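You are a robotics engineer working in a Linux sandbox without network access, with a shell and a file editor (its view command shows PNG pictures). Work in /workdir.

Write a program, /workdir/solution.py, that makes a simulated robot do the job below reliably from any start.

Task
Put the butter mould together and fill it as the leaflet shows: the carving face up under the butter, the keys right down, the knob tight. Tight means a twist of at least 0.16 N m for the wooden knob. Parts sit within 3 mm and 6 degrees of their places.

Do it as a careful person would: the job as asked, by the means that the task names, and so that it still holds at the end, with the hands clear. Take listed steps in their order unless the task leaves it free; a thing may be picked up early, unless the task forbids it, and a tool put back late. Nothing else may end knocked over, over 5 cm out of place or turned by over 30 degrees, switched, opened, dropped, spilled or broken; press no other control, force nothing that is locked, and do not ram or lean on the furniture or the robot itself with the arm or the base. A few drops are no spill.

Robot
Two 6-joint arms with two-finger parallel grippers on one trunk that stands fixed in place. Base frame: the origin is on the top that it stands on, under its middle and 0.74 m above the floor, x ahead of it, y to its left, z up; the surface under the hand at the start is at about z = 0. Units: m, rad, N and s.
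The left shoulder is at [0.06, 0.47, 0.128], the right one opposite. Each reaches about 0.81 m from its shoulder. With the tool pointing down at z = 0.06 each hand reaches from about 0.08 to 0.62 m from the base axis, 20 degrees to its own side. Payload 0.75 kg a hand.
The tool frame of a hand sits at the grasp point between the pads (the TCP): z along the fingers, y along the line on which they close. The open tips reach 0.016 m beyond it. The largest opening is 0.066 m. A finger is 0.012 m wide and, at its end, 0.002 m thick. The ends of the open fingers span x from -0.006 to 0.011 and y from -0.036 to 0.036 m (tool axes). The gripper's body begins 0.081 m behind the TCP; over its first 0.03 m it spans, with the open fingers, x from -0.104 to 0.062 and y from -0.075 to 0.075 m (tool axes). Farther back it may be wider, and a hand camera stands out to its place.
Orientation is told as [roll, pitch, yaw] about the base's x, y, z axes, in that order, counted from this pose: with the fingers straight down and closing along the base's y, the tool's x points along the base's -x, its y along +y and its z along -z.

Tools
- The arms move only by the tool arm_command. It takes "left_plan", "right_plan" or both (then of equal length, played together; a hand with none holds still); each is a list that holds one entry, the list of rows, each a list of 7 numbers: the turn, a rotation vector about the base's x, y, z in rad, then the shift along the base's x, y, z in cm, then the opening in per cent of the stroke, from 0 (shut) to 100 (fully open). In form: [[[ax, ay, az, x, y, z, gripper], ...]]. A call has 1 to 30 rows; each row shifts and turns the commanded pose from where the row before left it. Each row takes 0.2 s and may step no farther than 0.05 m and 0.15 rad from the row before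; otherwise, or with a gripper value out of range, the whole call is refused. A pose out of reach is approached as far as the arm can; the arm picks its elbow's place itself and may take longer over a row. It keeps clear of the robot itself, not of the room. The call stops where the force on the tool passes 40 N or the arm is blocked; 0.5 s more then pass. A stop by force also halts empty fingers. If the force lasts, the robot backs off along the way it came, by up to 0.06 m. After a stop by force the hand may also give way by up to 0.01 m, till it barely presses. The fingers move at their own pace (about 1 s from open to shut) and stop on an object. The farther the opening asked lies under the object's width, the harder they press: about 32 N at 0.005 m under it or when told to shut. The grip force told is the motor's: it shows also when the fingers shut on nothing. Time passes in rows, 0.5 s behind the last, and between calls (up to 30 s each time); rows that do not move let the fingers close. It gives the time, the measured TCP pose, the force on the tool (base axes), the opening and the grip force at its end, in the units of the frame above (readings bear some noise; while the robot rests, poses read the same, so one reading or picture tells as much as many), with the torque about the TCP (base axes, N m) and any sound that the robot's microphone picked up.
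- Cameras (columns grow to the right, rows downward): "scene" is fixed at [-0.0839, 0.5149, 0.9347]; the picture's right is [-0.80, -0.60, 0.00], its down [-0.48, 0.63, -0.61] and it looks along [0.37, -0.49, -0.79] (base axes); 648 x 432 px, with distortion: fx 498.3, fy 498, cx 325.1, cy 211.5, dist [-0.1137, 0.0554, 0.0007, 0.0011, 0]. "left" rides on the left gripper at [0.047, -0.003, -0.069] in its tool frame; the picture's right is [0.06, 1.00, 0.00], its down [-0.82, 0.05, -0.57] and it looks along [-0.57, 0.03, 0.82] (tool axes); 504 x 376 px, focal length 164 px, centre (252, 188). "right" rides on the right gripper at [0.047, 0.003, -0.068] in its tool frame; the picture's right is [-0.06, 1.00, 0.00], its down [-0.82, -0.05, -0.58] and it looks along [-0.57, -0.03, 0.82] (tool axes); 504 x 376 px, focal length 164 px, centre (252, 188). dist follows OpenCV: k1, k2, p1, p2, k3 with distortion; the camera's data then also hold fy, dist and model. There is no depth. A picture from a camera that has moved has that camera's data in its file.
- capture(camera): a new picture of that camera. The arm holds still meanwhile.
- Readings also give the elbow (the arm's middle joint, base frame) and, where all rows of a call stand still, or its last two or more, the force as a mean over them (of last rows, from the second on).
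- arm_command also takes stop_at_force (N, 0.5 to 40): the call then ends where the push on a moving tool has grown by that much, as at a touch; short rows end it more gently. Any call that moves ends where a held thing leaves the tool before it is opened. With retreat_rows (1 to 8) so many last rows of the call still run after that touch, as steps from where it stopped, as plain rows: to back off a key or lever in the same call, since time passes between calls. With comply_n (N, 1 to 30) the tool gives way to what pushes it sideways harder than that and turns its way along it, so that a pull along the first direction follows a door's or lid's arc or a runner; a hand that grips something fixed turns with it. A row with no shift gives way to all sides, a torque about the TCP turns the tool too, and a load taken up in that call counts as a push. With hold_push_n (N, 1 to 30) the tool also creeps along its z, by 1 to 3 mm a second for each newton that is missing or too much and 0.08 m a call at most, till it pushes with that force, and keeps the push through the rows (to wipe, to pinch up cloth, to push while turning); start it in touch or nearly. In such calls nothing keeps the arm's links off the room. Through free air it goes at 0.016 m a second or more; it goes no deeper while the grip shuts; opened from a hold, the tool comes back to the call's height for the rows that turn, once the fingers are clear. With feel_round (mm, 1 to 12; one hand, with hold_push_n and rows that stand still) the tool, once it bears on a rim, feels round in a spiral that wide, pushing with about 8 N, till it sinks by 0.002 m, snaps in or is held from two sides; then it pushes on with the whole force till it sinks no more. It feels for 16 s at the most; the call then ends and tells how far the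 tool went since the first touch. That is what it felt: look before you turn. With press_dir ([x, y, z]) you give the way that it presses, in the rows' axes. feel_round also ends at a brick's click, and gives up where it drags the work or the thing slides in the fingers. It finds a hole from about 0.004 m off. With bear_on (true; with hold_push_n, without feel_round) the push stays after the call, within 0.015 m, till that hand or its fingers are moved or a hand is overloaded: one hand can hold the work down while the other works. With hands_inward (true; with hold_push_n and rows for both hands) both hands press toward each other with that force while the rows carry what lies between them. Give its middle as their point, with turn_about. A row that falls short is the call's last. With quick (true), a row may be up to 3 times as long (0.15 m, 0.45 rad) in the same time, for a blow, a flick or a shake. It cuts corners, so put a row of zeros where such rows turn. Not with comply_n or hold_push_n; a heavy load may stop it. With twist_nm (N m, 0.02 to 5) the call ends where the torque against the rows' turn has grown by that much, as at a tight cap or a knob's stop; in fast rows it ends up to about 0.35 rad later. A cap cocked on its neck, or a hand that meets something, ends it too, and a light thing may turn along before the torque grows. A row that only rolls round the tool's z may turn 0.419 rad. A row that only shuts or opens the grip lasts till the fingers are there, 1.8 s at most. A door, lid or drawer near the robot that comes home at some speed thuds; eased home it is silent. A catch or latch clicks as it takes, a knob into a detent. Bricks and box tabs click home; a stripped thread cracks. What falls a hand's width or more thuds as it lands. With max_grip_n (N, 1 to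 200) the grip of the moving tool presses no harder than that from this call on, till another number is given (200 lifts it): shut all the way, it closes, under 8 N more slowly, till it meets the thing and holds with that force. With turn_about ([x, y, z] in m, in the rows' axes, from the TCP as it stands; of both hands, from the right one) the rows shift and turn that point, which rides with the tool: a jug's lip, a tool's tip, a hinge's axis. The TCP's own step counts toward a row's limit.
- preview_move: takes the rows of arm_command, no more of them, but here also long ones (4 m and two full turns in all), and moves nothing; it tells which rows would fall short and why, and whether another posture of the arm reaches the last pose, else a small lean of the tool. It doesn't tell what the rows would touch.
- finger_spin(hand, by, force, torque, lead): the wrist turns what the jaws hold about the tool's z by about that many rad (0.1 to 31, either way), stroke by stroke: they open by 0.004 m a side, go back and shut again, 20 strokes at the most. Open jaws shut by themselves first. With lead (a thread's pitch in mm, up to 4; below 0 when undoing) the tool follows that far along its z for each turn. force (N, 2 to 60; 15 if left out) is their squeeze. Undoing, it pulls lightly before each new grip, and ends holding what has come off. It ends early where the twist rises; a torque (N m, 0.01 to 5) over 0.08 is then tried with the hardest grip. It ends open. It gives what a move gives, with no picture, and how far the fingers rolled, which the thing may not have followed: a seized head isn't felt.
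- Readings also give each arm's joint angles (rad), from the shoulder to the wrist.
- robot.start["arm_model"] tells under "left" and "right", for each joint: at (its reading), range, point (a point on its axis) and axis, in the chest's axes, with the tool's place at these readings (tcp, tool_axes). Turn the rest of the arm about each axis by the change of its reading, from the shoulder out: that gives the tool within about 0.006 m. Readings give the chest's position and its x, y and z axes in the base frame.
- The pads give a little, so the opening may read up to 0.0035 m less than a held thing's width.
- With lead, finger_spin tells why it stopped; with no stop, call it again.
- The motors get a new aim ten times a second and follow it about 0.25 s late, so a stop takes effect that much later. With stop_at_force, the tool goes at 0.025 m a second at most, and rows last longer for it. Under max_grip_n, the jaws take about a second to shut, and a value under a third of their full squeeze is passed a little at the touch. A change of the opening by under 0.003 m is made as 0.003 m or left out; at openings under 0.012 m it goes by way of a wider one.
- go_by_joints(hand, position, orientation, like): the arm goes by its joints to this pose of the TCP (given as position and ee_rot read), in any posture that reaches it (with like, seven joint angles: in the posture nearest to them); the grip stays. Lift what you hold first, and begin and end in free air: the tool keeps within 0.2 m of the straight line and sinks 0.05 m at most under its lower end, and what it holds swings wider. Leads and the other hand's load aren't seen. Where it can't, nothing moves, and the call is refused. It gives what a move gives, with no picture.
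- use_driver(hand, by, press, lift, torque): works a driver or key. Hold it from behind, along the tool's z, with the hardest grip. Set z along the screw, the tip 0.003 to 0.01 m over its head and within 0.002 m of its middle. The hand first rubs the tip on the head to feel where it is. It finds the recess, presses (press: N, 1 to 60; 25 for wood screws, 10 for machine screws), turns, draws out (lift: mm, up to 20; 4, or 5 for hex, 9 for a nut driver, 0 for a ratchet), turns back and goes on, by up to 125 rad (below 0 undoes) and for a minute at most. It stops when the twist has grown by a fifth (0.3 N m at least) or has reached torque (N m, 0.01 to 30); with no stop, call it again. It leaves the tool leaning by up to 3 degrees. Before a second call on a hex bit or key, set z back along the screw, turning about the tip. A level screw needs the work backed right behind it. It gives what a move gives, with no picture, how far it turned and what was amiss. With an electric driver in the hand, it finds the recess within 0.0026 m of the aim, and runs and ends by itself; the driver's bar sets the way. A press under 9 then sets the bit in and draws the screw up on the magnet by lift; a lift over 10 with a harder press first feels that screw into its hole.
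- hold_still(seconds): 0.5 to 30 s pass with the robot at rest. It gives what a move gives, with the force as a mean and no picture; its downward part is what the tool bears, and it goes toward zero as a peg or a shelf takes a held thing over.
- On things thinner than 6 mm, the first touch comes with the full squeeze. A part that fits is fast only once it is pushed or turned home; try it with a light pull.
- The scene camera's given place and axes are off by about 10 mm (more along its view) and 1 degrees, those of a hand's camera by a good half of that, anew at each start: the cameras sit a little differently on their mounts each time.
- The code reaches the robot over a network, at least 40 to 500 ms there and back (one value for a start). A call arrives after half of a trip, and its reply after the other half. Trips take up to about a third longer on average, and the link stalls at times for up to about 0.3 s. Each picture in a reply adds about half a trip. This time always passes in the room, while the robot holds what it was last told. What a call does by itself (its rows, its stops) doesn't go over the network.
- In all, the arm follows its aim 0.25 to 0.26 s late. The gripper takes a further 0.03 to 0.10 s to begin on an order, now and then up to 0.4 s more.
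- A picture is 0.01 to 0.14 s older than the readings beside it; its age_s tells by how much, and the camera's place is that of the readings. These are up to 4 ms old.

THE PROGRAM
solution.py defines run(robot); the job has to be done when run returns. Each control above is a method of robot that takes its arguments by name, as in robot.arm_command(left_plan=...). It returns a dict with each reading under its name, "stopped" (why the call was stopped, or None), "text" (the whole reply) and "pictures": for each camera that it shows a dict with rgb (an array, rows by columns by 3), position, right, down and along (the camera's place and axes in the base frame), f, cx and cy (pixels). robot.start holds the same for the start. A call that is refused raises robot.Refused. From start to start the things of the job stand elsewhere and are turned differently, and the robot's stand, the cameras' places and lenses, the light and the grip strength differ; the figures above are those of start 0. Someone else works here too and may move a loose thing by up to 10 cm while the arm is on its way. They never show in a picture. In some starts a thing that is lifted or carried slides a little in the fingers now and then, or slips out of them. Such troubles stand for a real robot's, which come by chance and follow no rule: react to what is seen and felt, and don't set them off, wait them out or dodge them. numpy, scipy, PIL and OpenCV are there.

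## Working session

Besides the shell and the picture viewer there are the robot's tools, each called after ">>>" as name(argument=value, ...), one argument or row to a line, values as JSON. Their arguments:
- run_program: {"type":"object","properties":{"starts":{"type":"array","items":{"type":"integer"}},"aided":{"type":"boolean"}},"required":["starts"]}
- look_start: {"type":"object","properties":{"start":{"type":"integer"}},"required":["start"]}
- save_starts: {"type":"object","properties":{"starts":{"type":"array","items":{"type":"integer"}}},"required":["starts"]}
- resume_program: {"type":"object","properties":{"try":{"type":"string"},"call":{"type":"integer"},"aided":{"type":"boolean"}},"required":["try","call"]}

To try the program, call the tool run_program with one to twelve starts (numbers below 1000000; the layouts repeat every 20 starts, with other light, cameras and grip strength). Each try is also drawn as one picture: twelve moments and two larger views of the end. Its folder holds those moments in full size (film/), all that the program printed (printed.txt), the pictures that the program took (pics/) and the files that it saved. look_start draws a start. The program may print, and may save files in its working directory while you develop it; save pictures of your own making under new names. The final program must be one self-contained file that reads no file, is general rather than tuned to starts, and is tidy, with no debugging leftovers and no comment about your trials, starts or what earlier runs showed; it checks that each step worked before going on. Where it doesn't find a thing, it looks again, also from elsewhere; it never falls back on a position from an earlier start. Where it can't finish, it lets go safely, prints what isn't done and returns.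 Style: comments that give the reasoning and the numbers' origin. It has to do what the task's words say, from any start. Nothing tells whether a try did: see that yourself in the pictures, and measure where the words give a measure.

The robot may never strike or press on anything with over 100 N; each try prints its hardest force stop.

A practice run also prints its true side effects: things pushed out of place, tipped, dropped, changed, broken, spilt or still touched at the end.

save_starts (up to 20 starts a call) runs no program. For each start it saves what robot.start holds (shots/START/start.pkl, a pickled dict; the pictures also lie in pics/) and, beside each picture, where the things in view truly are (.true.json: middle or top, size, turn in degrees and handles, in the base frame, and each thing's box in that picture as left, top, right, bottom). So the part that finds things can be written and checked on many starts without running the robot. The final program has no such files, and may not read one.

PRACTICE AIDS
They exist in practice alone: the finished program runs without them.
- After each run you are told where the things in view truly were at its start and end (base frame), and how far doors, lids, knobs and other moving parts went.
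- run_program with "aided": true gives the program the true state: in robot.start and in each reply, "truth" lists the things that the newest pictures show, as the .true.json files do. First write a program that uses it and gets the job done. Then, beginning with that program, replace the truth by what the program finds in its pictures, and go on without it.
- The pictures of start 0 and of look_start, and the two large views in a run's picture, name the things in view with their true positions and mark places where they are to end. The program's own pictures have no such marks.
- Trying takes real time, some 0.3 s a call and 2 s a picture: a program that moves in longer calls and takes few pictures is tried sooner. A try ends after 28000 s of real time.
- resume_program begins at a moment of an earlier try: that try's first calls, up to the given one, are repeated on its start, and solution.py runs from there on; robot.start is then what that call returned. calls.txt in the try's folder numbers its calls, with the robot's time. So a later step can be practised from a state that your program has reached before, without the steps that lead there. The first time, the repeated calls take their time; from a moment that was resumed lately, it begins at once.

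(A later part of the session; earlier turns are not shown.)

View /workdir/runs/048_start105/film.png

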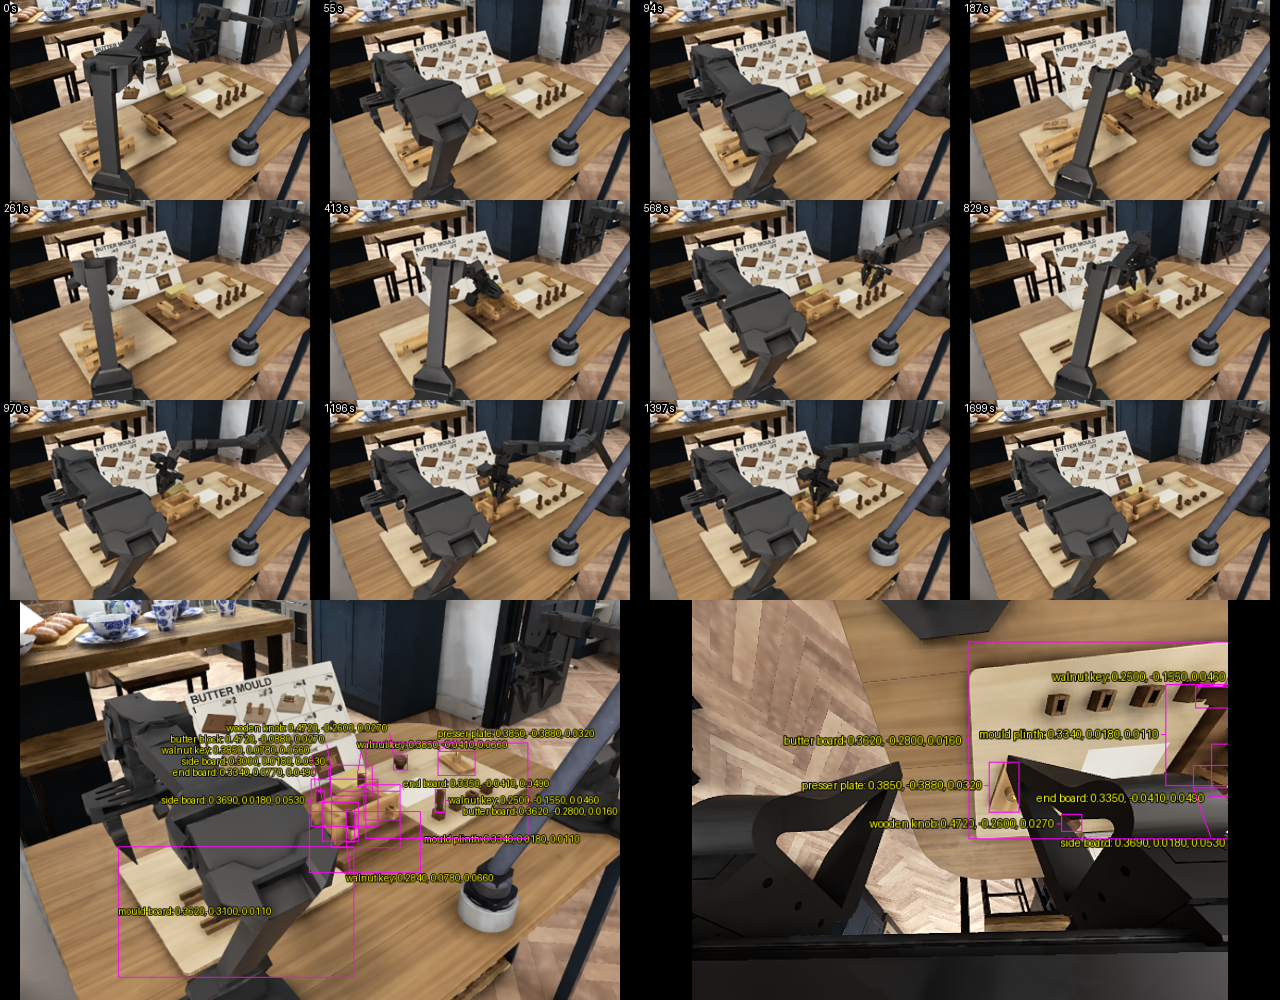

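```bash
cd /workdir && cat dev/g_job.py
```

```text
# ---------------------------------------------------------------- handling the parts

class Grasp:
    """How a part is taken, across its x: the width there and the fingertips' height on it (mm).

    view gives a cost for the camera's pose in the part's frame; along lists places along the part's y,
    turns the turns (degrees) after which the part looks the same.
    """

    def __init__(self, width, height, opening, view=None, along=(0,), turns=(0, 180), force=200, tip=TIP):
        self.width, self.height, self.opening = width * MM, height * MM, opening * MM
        self.view, self.along, self.turns, self.force, self.tip = view, along, turns, force, tip

    def pose(self, flip, tilt, along=0):
        R = rot(X * tilt) @ rot(Z * flip * np.pi / 2) @ DOWN
        return pose(Y * along * MM + Z * self.height - R @ self.tip, R)


def from_aside(camera):
    """From 55 mm to one side, the camera sees past a part to its foot."""
    return max(55 - abs(camera[1, 3]) / MM, 0) / 10


def with_an_end(camera):
    """Only an end shows where a side board is along its length; the picture spans 49 degrees up and down."""
    ends = apply(inv(camera), np.array([[0, -90, 62], [0, 90, 62]]) * MM)
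    return max(np.arctan2(-ends[:, 1], ends[:, 2]).max() / DEG - 43, 0)


def leaning_back(camera):
    """Leaning back by 10 degrees, the camera clears the end boards even if the block pivots in the fingers."""
    return max(np.arcsin(-camera[2, 2]) / DEG - 45, 0) / 4


GRASPS = {END_BOARD: Grasp(56, 56, 66, from_aside),
          BLOCK: Grasp(54.6, 4, 66, leaning_back, along=(-10, 10)),  # the camera then ends beyond an end board
          SIDE_BOARD: Grasp(12, 45, 30, with_an_end, along=(-30, -20, -10, 10, 20, 30)),
          KEY: Grasp(19, 59, 36, from_aside, turns=[0]),
          BUTTER: Grasp(52, 26, 66, from_aside, force=5.5),  # it dents from about 7 N on
          PRESSER: Grasp(22, 20, 40, from_aside),
          KNOB: Grasp(36, 22, 52, turns=range(0, 360, 30), tip=TIP * Z)}
TILTS = range(-45, 46, 5)
SLENDER = KEY, SIDE_BOARD  # they stand safely only in their holders
STANDOFF = 0.06
AWKWARD = 8  # a plan's cost; the usual ones are under 5
ORIGIN = np.zeros(3)


def back(T, distance):
    """The tool's pose T, drawn back along the fingers."""
    return T @ pose(-distance * Z)


def lifted(T, height):
    return shifted(T, height * MM * Z)


class Worker(Bench):
    """Takes parts and leads them into their places. Its goals are poses in the plinth's frame.

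    The arm is soft, about 1.2 N for each mm by which it is held back, and the plinth slides at 3 to 4 N.
    Its force readings are far coarser than that, so a touch is told by how far the arm lags.
    """

    def __init__(self, robot):
        super().__init__(robot)
        self.trim = ORIGIN  # makes up for the way the arm misses its aim at present
        self.sources = {}  # where each part was taken from
        self.reviewed, self.views = True, []  # whether the mould has been checked, and in which views

    @property
    def held(self):
        return self.on_plinth(self.hand.load)

    # ------------------------------------------------------------ choosing a grasp

    def strain(self, hand, poses, opening, body):
        """A cost for going through these poses of the tool: infinite if one is out of reach or not clear."""
        cost, q = 0.0, None
        for T in poses:
            q = hand.solve(T, q)
            if q is None or min(q[2], q[4]) < 0.25:
                return np.inf
            # A nearly straight elbow makes the arm imprecise, and the wrist should keep off its stops.
            spare = (hand.chain.range[:, 1] - np.abs(q))[[3, 5]].min()
            cost = max(cost, 20 * (0.75 - q[2]), 10 * (0.3 - spare))
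        room = min(self.room(hand, T, opening, [*self.others(body), self.leaflet, TRUNK]) for T in poses)
        return cost + max(8 - room / MM, 0) / 3 if room > 0 else np.inf

    def best_route(self, hand, body, G, routes):
        """The cost of the route that is easiest with the grasp G, and that route."""
        def cost(route):
            poses = [self.plinth.T @ T @ G for T in route]
            return self.strain(hand, [*poses, back(poses[-1], 0.03)], GRASPS[body.shape].width + 8 * MM, body)
        return min(((cost(route), route) for route in routes), key=first)

    def plan(self, hand, body, routes, tilts):
        """The best (cost, turn of the part's own axes, grasp) for taking it along one of the routes."""
        grasp, best, options = GRASPS[body.shape], (np.inf, None, None), []
        for flip, tilt, along in itertools.product((-1, 1), tilts, grasp.along):
            G = grasp.pose(flip, tilt * DEG, along)
            options.append(((tilt / 30) ** 2 + abs(along) / 30 + (grasp.view(G @ hand.mount) if grasp.view else 0), G))

        def taking(T):
            return self.strain(hand, [T, back(T, STANDOFF), lifted(T, 40)], grasp.opening, body)

        for cost, G in sorted(options, key=first):
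            if cost < best[0]:
                here, turn = min((taking(body.T @ pose(yaw=t * DEG) @ G), t * DEG) for t in grasp.turns)
                if cost + here < best[0]:
                    best = min(best, (cost + here + self.best_route(hand, body, G, routes)[0], turn, G), key=first)
        return best

    def choose(self, shape, routes, hands, tilts):
        """The best plan for a part of this shape, with its hand and part. The first hand is preferred."""
        for hand in self.hands:
            if hand.load and hand.load.shape is shape:
                cost = self.best_route(hand, hand.load, hand.grasp, routes)[0]
                return cost if hand in hands else np.inf, 0.0, hand.grasp, hand, hand.load
        loose = [b for b in self.bodies if b.shape is shape and b.seat is None]
        loose = [b for b in loose if b.carrier] or loose  # one that lies on the mould is in the way
        best = np.inf, None, None, None, None
        for hand in hands:
            if not hand.load and best[0] > AWKWARD:
                best = min(best, *[(*self.plan(hand, b, routes, tilts), hand, b) for b in loose], key=first)
        return best

    # ------------------------------------------------------------ taking

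    def fetch(self, shape, routes, hands, tilts=TILTS, direct=False):
        """Has one of the hands take a part of this shape, unless it holds one. Returns the best route.

        If that is awkward, the part is first stood on the free table in front of the plinth, which both
        hands reach with ease.
        """
        cost, turn, G, hand, body = self.choose(shape, routes, hands, tilts)
        ways = self.ways_to_table(shape) if cost > AWKWARD and not direct and shape not in SLENDER else []
        if ways:
            self.set_down(self.fetch(shape, ways, self.hands, range(-55, 56, 5), direct=True)[-1])
            return self.fetch(shape, routes, hands, tilts, direct=True)
        if hand is None:
            self.put_back()
            raise Trouble(f"there is no way to take the {NAMES[shape]}")
        if not hand.load:
            body.T = body.T @ pose(yaw=turn)
            self.pick(hand, body, G)
        self.use(hand)
        return self.best_route(hand, body, hand.grasp, routes)[1]

    def ways_to_table(self, shape):
        spots = [place(x, y, -22, yaw * DEG) for x in (-135, -165) for y in (0, -40, 40) for yaw in range(0, 360, 45)]
        standing = [b for b in self.bodies if b.carrier not in self.hands]
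        return [[lifted(T, 40), T] for T in spots
                if all(clearance(Body(shape, self.plinth.T @ T), b) > 10 * MM for b in standing)]

    def pick(self, hand, body, G):
        grasp = GRASPS[body.shape]
        self.use(hand)
        hand.opening = grasp.opening
        hand.sync()
        hand.travel(back(body.T @ G, STANDOFF), self.ceiling)
        self.check_loose(hand, body, spread([2, 2, 0.7], [0.5, 0.5, 2]))
        hand.move(back(body.T @ G, 0.025))
        self.check_loose(hand, body, spread([1, 1, 0.5], [0.3, 0.3, 1]))
        hand.move(body.T @ G, pace=0.005)
        if norm(gap(hand.T, body.T @ G)[:3]) > 7 * MM:
            raise Trouble(f"the fingers do not get round the {body.name}")
        self.sources.setdefault(body, body.T)
        hand.take(body, grasp.force)
        # The pads give, so the opening reads up to 3.5 mm less than the width.
        if not -4.5 * MM < hand.width - grasp.width < 2.5 * MM:
            self.lose(hand.hand_off())
            raise Trouble(f"the fingers have not closed well on the {body.name}")
        body.score = 0.75
        self.lift()
        if body.shape is KEY:  # it shows better against the tray than against its dark holder
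            hand.travel(shifted(hand.T, 0.04 * self.plinth.T[:3, 0]), self.ceiling, sink=False)
        self.look(hand)

    def lift(self):
        """Takes the load out of whatever it stands in."""
        hand, (x, y, z) = self.hand, (self.held - place(0, 0, 0))[:3, 3] / MM
        self.trim, hand.load.grounded, hand.load.fresh = ORIGIN, False, True
        if hand.load.shape is SIDE_BOARD and abs(x) < 75 and abs(y) < 30 and z < 28:
            self.bring(shifted(self.held, (np.sign(x) * 80 - x) * MM * X))  # off the tenons
        if hand.load.shape is END_BOARD and abs(x) < 10 and abs(abs(y) - SLOT_Y) < 5 and z < 0:
            self.bring(place(x, y, z + 1, yaw_of(self.held)))  # leaning, it would wedge in its slot
        if hand.load.corners[:, 2].min() < self.ceiling:
            hand.shift(35 * MM * Z, pace=0.006)

    # ------------------------------------------------------------ leading in

    def bring(self, *poses, pace=0.004, point=ORIGIN):
        """Moves the load through these poses. Returns by how many mm its point falls short of the last."""
        self.hand.move(*[self.plinth.T @ shifted(T, self.trim) @ self.hand.grasp for T in poses], pace=pace)
        return (apply(poses[-1], point) - apply(self.held, point)) / MM

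    def allow_for(self, miss):
        """Trims later aims by a part of a miss, since not all of it comes again."""
        self.trim = np.clip(self.trim + 0.6 * miss, -4 * MM, 4 * MM)

    def hover(self, where):
        """Carries the load over and comes down to the pose where(), checking on the way."""
        hand, self.trim = self.hand, ORIGIN
        hand.travel(self.plinth.T @ lifted(where(), 20) @ hand.grasp, self.ceiling, sink=False)
        self.watch(hand)
        for height in (20, 0):
            if (self.held - where())[2, 3] / MM > height * 1.7:
                self.bring(lifted(where(), height), pace=0.006)
                self.watch(hand)

    def feed(self, at, way, depths, point=ORIGIN, give=3.0):
        """Leads the load along way to at(depth), depth by depth, till it lags by give (mm) or rides up."""
        for depth in depths:
            miss = self.bring(at(depth), pace=0.0025, point=point)
            if miss @ way > give or miss[2] < -give - 1:
                break

    def enter(self, at, way, across, point=ORIGIN, needed=2.0, proof=lambda: True):
        """Pecks at an opening till the load's point is seen to be so many mm in, and proof() agrees.

        at(depth) gives the load's pose that deep in the opening, which it enters along way. Openings
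        leave 0.5 to 1 mm to each side, and arm and pictures are each good to about 0.5 mm. So the steps
        of the run-up trim the aim, and later pecks try beside it, along the axes in across.
        """
        spots = sorted(itertools.product(range(-3, 4), repeat=len(across)), key=norm)[:13]
        for spot in [spots[0], *spots]:
            aside = 0.9 * MM * np.dot(spot, across)
            self.bring(shifted(at(-7), aside))
            for depth in (-4.5, -2):
                miss = self.bring(shifted(at(depth), aside), pace=0.0025, point=point)
                if self.hand.load.grounded:  # it is aimed too low on purpose, and friction holds it back
                    miss[2] = min(miss[2] + 2, 0)
                else:
                    miss -= (miss @ way) * way
                self.allow_for(miss * MM)
            self.feed(lambda d: shifted(at(d), aside), way, np.arange(0.5, needed + 4, 1.75), point)
            self.watch(self.hand)
            if (apply(self.held, point) - apply(at(0), point)) @ way > needed * MM and proof():
                self.trim = self.trim + aside
                return
            # Straight back first: moving aside while it touches would make it pivot.
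            self.hand.shift(self.plinth.T[:3, :3] @ way * -6 * MM, pace=0.004)
        raise Trouble(f"the {self.hand.load.name} does not go in")

    def settle(self, T, press, slack):
        """Lowers the load to T and aims press mm farther. It must get to within slack mm, and drops the rest."""
        height = (self.held - T)[2, 3] / MM
        depths = np.linspace(-height, press, int(abs(height + press) / 4) + 2)[1:]
        self.feed(lambda depth: lifted(T, -depth), -Z, depths, give=max(press + 2, 4))
        self.watch(self.hand)
        if (self.held - T)[2, 3] > slack * MM:
            raise Trouble(f"the {self.hand.load.name} does not go right down")

    # ------------------------------------------------------------ letting go

    def release(self, seat, play=10 * MM):
        hand = self.hand
        hand.relax()
        body = hand.hand_off(self.plinth)
        body.seat = body.local = seat
        hand.grip(hand.width + play)
        hand.back_off()
        self.review([self.watch(hand)], body)

    def movable(self, body):
        """Whether a seated part could be knocked out of its place, since the next part does not hold it yet."""
        lock = {END_BOARD: SIDE_BOARD, BLOCK: SIDE_BOARD, SIDE_BOARD: KEY, PRESSER: KNOB}.get(body.shape)
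        return lock is not None and all(clearance(body, other) > 3 * MM for other in self.seated(lock))

    def review(self, views=(), newest=None):
        """Checks the newest part of the mould and the movable ones, from more sides if one looks doubtful."""
        hand = self.lookout()
        views = [*views, *self.inspect(hand)]
        parts = [b for b in self.seated() if b is newest or self.movable(b)]
        doubtful = [b for b in parts if accord(views, [b], self.others(b)) < MATCH]
        if doubtful:
            views += self.inspect(hand, (-90, 90))
        for body in parts:
            if body is newest or body in doubtful:
                self.confirm(views, body)
        self.reviewed, self.views = True, views

    def set_down(self, T):
        """Stands the load at T, off the mould."""
        hand = self.hand
        self.hover(lambda: lifted(T, 8))
        self.feed(lambda depth: lifted(T, -depth), -Z, (-4, 0, 3))
        self.look(hand)
        hand.relax()
        body = hand.hand_off()
        hand.grip(GRASPS[body.shape].opening)
        hand.back_off(0.045)
        self.check_loose(hand, body, spread([1, 1, 0.5], [0.3, 0.3, 1]))

    def put_back(self):
        """Returns whatever the hands hold to where it was taken from."""
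< truncated lines 301-362 >
...          self.search(body, lifted(seat, 7) if body.shape is KNOB else seat)  # a knob drops as far as the thread
        elif not self.reviewed:
            self.review()
        elif self.due():
            _, seat, step = self.due()[0]
            step(seat)
        else:
            return False
        return True

    def set_end_board(self, seat):
        self.fetch(END_BOARD, [[lifted(seat, 25), seat]], self.hands)
        self.hover(lambda: lifted(seat, 17))
        self.enter(lambda depth: lifted(seat, 8 - depth), -Z, [X, Y])
        self.settle(seat, 3, 3)
        self.release(seat)

    def lay_block(self, seat):
        """Tilted, the block has 6 mm to spare between the end boards; most goes to the end that passes a rim."""
        def tilted(angle, height, toward_low_end=0):
            middle = place(0, -np.sign(angle) * toward_low_end, height + 49.4 * abs(np.sin(angle * DEG)) + 6)
            return middle @ pose(R=rot(X * angle * DEG)) @ pose(-6 * MM * Z)

        routes = [[tilted(a, 68, -3), tilted(a, 26, 1), tilted(a, 4, 0.7), tilted(a / 2, 3), seat] for a in (-27, 27)]
        route = self.fetch(BLOCK, routes, self.hands)
        self.hover(lambda: route[0])
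        for here, T in zip(route, route[1:4]):
            self.allow_for((here - self.held)[:3, 3] * [1, 1, 0])
            if norm(self.bring(T, pace=0.005)) > 5:
                raise Trouble("the carved block does not pass between the end boards")
            self.watch(self.hand)
        self.bring(lifted(seat, 2.5))
        self.settle(seat, 1, 4)
        self.release(seat)

    def slide_side_board(self, seat):
        """Led in askew, the board takes one tenon first; that end board then yields as it seeks the other.

        It is kept lightly pressed onto the plinth: if it rides 1 mm high, it prises up the end boards.
        """
        side, low = np.sign(seat[0, 3]), -1.5
        way = -side * X
        self.fetch(SIDE_BOARD, [[place(side * 82, 0, 30), place(side * 82, 0, 0), seat]], self.hands)
        hand = self.hand
        camera = seat @ hand.grasp @ hand.mount
        ends = sorted(self.seated(END_BOARD), key=lambda b: abs((b.seat - camera)[1, 3]))
        mortises = [end.seat[1, 3] * Y for end in ends]

        def facing(lead, depths, height=low):
            """The board's pose so many mm onto each tenon, and in line with the lead one."""
            tips = [apply(self.on_plinth(end), np.array([side * 64, 0, 40]) * MM) + depth * MM * way
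                    for end, depth in zip(ends, depths)]
            yaw = -(tips[0] - tips[1])[0] / (mortises[0] - mortises[1])[1]
            return place(*tips[lead][:2] / MM, height, yaw) @ pose(-6 * MM * way - mortises[lead])

        self.hover(lambda: facing(0, (-8, -16), 8))
        self.ground(facing(0, (-8, -16)))
        self.enter(lambda depth: facing(0, (depth, depth - 8)), way, [Y], mortises[0])
        self.enter(lambda depth: facing(1, (7.5 + depth / 3, depth)), way, [Y], mortises[1])
        self.trim = self.trim * X
        hand.grip(0, max_grip_n=10)  # in a light grip the board stays level by itself
        stalls = 0
        while stalls < 6:
            self.ground(self.held)
            # 18 mm at a time, in case the whole mould slides along.
            left = (seat - self.held)[:3, 3] @ way / MM
            depths = np.linspace(-left, min(18 - left, 1), 7 if left > 8 else 4)[1:]
            self.feed(lambda depth: lifted(shifted(seat, depth * MM * way), low), way, depths)
            self.watch(hand)
            before, left = left, (seat - self.held)[:3, 3] @ way / MM
            if left < 1 + 0.2 * stalls:
                return self.release(seat)
            if before - left < 6:  # let go for a moment, the boards drop back from wherever they have jammed
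                stalls += 1
                slid = apply(hand.grasp, TIP)[2] - GRASPS[SIDE_BOARD].height
                hand.relax()
                hand.grip(hand.width + 8 * MM)
                hand.shift(-slid * Z)
                hand.grip(0)
        raise Trouble("the side board does not slide home")

    def ground(self, T):
        """Presses the load onto the plinth at T: it turns level in the fingers, and its height is known."""
        hand = self.hand
        self.bring(place(*T[:2, 3] / MM, -4, yaw_of(T)))
        tips = apply(hand.grasp, TIP)
        T = self.held @ pose(tips, rot(X * -np.arctan2(*self.held[2, 1:3]))) @ pose(-tips)
        T[2, 3] = PLINTH_TOP
        hand.load.T, hand.load.grounded = self.plinth.T @ T, True
        self.watch(hand)

    def drive_key(self, seat):
        """The key's flat side goes to the board; its tapered end lets it start 1 mm farther out."""
        self.fetch(KEY, [[lifted(seat, 45) @ pose(5 * MM * X), seat]], self.hands[::-1])
        board = min(self.seated(END_BOARD), key=lambda b: abs((b.seat - seat)[1, 3]))

        def in_slot(depth):
            slot = np.array([np.sign(seat[0, 3]) * 50.5, 0, 50 - depth]) * MM
            return pose(apply(self.on_plinth(board), slot), seat[:3, :3])

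        self.hover(lambda: in_slot(-9) @ pose(4 * MM * X))
        # Seen end on, the key's depth is uncertain by 3 mm. It rubs in its slot, so it gets about 8 N.
        self.enter(in_slot, -Z, [Y], needed=4.5)
        self.settle(in_slot(34), 7, 6)
        self.release(seat)

    def lead_into_mould(self, shape, half, wall, T):
        """Puts one end of a part in, clear of the wall, then moves it up to that wall and lowers the other.

        half is half its length, wall how far out that end is aimed (mm; the wall is at 50), T its goal.
        """
        def tipped(end, y, z, angle):
            return place(0, end * y, z) @ pose(R=rot(-end * angle * DEG * X)) @ pose(-end * half * MM * Y)

        routes = {end: [tipped(end, 44, RIM + 25, 8), tipped(end, 44, RIM - 6, 8), T] for end in (-1, 1)}
        end = 1 if self.fetch(shape, list(routes.values()), self.hands[::-1]) is routes[1] else -1
        self.hover(lambda: tipped(end, 44, RIM + 9, 8))
        self.enter(lambda depth: tipped(end, 44, RIM - depth, 8), -Z, [X], end * half * MM * Y)
        self.bring(tipped(end, wall, RIM - 6, 8), tipped(end, wall, RIM - 8, 0), pace=0.002)
        self.watch(self.hand)
        if apply(self.held, np.outer([-half, half], MM * Y))[:, 2].max() > place(0, 0, RIM - 3)[2, 3]:
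            raise Trouble(f"an end of the {NAMES[shape]} has caught on the rim")

    def put_butter(self, seat):
        """There is no room for the fingers in the mould, so the butter slides down the last 29 mm alone."""
        low = lifted(seat, 29)
        self.lead_into_mould(BUTTER, 48, 50.5, low)
        self.settle(low, 0, 7)
        self.release(seat, 4 * MM)
        # It bounces as it lands, and has 3 mm of play.
        butter = self.seated(BUTTER)[0]
        for _ in range(4):
            miss = -self.butter_offset(butter)
            if norm(miss) < 2 * MM:
                return
            self.drag(apply(butter.T, 38 * MM * Z), self.plinth.T[:3, :3] @ miss)

    def butter_offset(self, butter):
        """How far the butter lies from the middle of the mould, to about 0.5 mm.

        A wall's rim is easily taken for its edge, so the fit sets out from all four corners. Its round
        edges fade into the walls' shade: the fit errs by 0.4 mm, and shows 0.6 of an offset along y.
        """
        views, butter.local = self.inspect(self.hand), butter.seat
        guesses = [butter.T @ pose([x * MM, y * MM, 0]) for x in (-2.5, 2.5) for y in (-2, 2)]
        best_fit(butter, PLAY[BUTTER], views, [butter], 4, self.others(butter), guesses)
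        return (butter.local[:3, 3] - 0.4 * MM) * [1, 1 / 0.6, 0]

    def drag(self, top, step):
        """Presses the shut fingers on a thing's top with about 3 N, and slides it along by step."""
        hand = self.hand
        hand.grip(0)
        T = shifted(hand.T, top - apply(hand.T, TIP))
        hand.move(lifted(T, 12))
        self.look(hand)
        for depth in np.arange(-3, 8, 1.5):
            hand.move(lifted(T, -depth), pace=0.004)
            if depth > 1 and (hand.T - T)[2, 3] / MM + depth > 2.5:
                break
        # The arm's give and the pads' creep use up 2.5 mm of the stroke.
        hand.move(shifted(lifted(T, -depth), step + 2.5 * MM * unit(step)), pace=0.01)
        hand.shift(35 * MM * Z)

    def lay_presser(self, seat):
        self.lead_into_mould(PRESSER, 49, 51.5, seat)
        self.settle(seat, 1.5, 4)
        self.release(seat)

    def on_stud(self, height, turn=0.0):
        """The knob's pose so many mm above its seat, after this much of a stroke."""
        return lifted(self.stud, height - PITCH * turn / (2 * np.pi)) @ pose(yaw=-turn)

    def around(self, height, turn=0.0):
        return self.plinth.T @ self.on_stud(height, turn) @ UPRIGHT

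    def stroke(self, height, *turns):
        self.hand.move(*[self.around(height, turn) for turn in np.linspace(*turns, 5)[1:]], pace=0.014)

    def find_stud(self, seat):
        """The presser has 2 mm of play. Its edges are easily taken for the mould's, so only its boss is fitted."""
        presser = self.seated(PRESSER)[0]
        boss = Body(BOSS, self.plinth.T @ presser.seat)
        fit(self.views, [boss], {boss: spread([1, 1, 0.3], 0.1)}, 3, self.others(presser, self.hand.load))
        return shifted(seat, self.on_plinth(boss)[:3, 3] * [1, 1, 0])

    def screw_knob(self, seat):
        """The wrist turns the knob, so a hand must stand upright over the stud: the one that stretches less."""
        knob, grasp = next(b for b in self.bodies if b.shape is KNOB), GRASPS[KNOB]
        routes = [[lifted(seat, z) @ pose(yaw=yaw * DEG) for z in (28, 8)] for yaw in range(0, 360, 30)]
        postures = [(h.solve(self.plinth.T @ T @ UPRIGHT), h, T) for h in self.hands for T, _ in routes]
        if all(q is None for q, _, _ in postures):
            raise Trouble("no hand reaches over the stud")
        q, hand, above = max(postures, key=lambda p: 0 if p[0] is None else p[0][2])
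        start = pose(yaw=yaw_of(above) + TURN / 2 - hand.sign * q[5])
        self.stud = self.find_stud(seat) @ start
        if knob.seat is None:
            self.fetch(KNOB, routes, [hand], [0])
            # The knob is round, so it may count as turned any way in the fingers.
            knob.local = knob.local @ pose(yaw=-yaw_of(UPRIGHT @ knob.local))
            hand.travel(self.around(36), self.ceiling, sink=False)
            self.views.append(self.watch(hand))
            self.stud = self.find_stud(seat) @ start
            self.hover(lambda: self.on_stud(21))
            # The stud is 11.3 mm long, and the knob slides down to 7 mm before the thread takes.
            self.enter(lambda depth: self.on_stud(11.3 - depth), -Z, [X, Y], needed=2.5, proof=self.takes_thread)
            hand.relax()
            hand.hand_off(self.plinth)
            knob.seat = knob.local = self.on_stud(7, TURN)
            hand.grip(grasp.opening)
            hand.roll(-TURN)
        else:
            self.use(hand)
            hand.opening = grasp.opening
            hand.travel(self.around(40), self.ceiling)
        for _ in range(12):
            self.watch(hand)
            height = (knob.local - seat)[2, 3] / MM
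            self.poise(self.around(height))
            # A light grip slips at about 0.15 N m, should the knob get to its seat early.
            hand.grip(0, max_grip_n=12 if height > 1.5 else 30)
            if hand.width < grasp.width - 5 * MM:
                self.lose(knob)
                raise Trouble("the knob is not on the stud")
            if height > 1.5:
                hand.roll(TURN)
            elif self.tighten():
                knob.seat = knob.local = seat
                hand.grip(grasp.opening)
                hand.back_off()
                return self.review([self.watch(hand)], knob)
            knob.seat = knob.local = self.on_stud(max(height, 1), TURN)
            hand.grip(grasp.opening)
            hand.roll(-TURN)
        raise Trouble("the knob does not get tight")

    def poise(self, T):
        """Brings the open hand to rest at T. Once it grips, any shift of it would drag the loose presser along."""
        hand, trim = self.hand, ORIGIN
        hand.sync()
        for _ in range(5):
            hand.move(shifted(T, trim))
            hand.relax()
            miss = (T - hand.T)[:3, 3]
            if norm(miss[:2]) < 1.3 * MM and abs(miss[2]) < 3 * MM:
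                return
            trim = np.clip(trim + 0.4 * miss, -3 * MM, 3 * MM)

    def takes_thread(self):
        """Gives the held knob a stroke, and tells by its place whether the thread has taken.

        It then is 6 mm above its seat. On the stud's top it gets to 8 mm, as the butter gives under the push.
        """
        hand = self.hand
        if norm((self.held - self.stud)[:2, 3]) > 3 * MM:
            return False
        height = 6.5 + (hand.grasp - UPRIGHT)[2, 3] / MM
        self.stroke(height, 0, TURN)
        self.watch(hand)
        off = (self.held - self.stud)[:3, 3] / MM
        if off[2] < 7.3 and norm(off[:2]) < 2.8:
            return True
        self.stroke(height + 1, TURN, -0.3)
        return False

    def tighten(self):
        """Turns the knob step by step through one stroke, and tells whether it has got tight.

        On its seat the knob takes 0.7 N m more for each rad. The reading includes 0.04 N m of friction
        in the wrist and has as much noise, so three readings must show 0.26 N m on average.
        """
        turn, twists = 0.0, [0.0] * 3
        while turn < TURN - 0.2:
            step = 0.2 if twists[-1] < 0.12 else 0.04
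            turn += step
            self.hand.roll(step)
            twists.append(self.hand.twist)
            # A weak grip may slip sooner, and a little less is still tight.
            if np.mean(twists[-3:]) > 0.26 or (len(twists) > 15 and np.mean(twists[-15:]) > 0.21):
                return True
        return False

    def leave(self):
        """Puts back whatever is still held, and takes both hands away."""
        with contextlib.suppress(Trouble):
            self.put_back()
        for hand in sorted(self.hands, key=lambda h: h is not self.hand):
            with contextlib.suppress(Trouble):
                self.park(hand)


def run(robot):
    job = Job(robot)
    # Each new try begins with backing off and looking; so many leave room for slips and moved parts.
    for tries in range(20):
        try:
            if tries:
                job.recover()
            while job.advance():
                pass
            break
        except Trouble as trouble:
            print(f"Trouble: {trouble}.")
    else:
        with contextlib.suppress(Trouble):
            job.recover()
    job.leave()
    missing = [NAMES[shape] for shape, _, _ in job.due()]
    print(f"Not done: {', '.join(missing)}." if missing else "The mould is together and filled, and the knob is tight.")
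```

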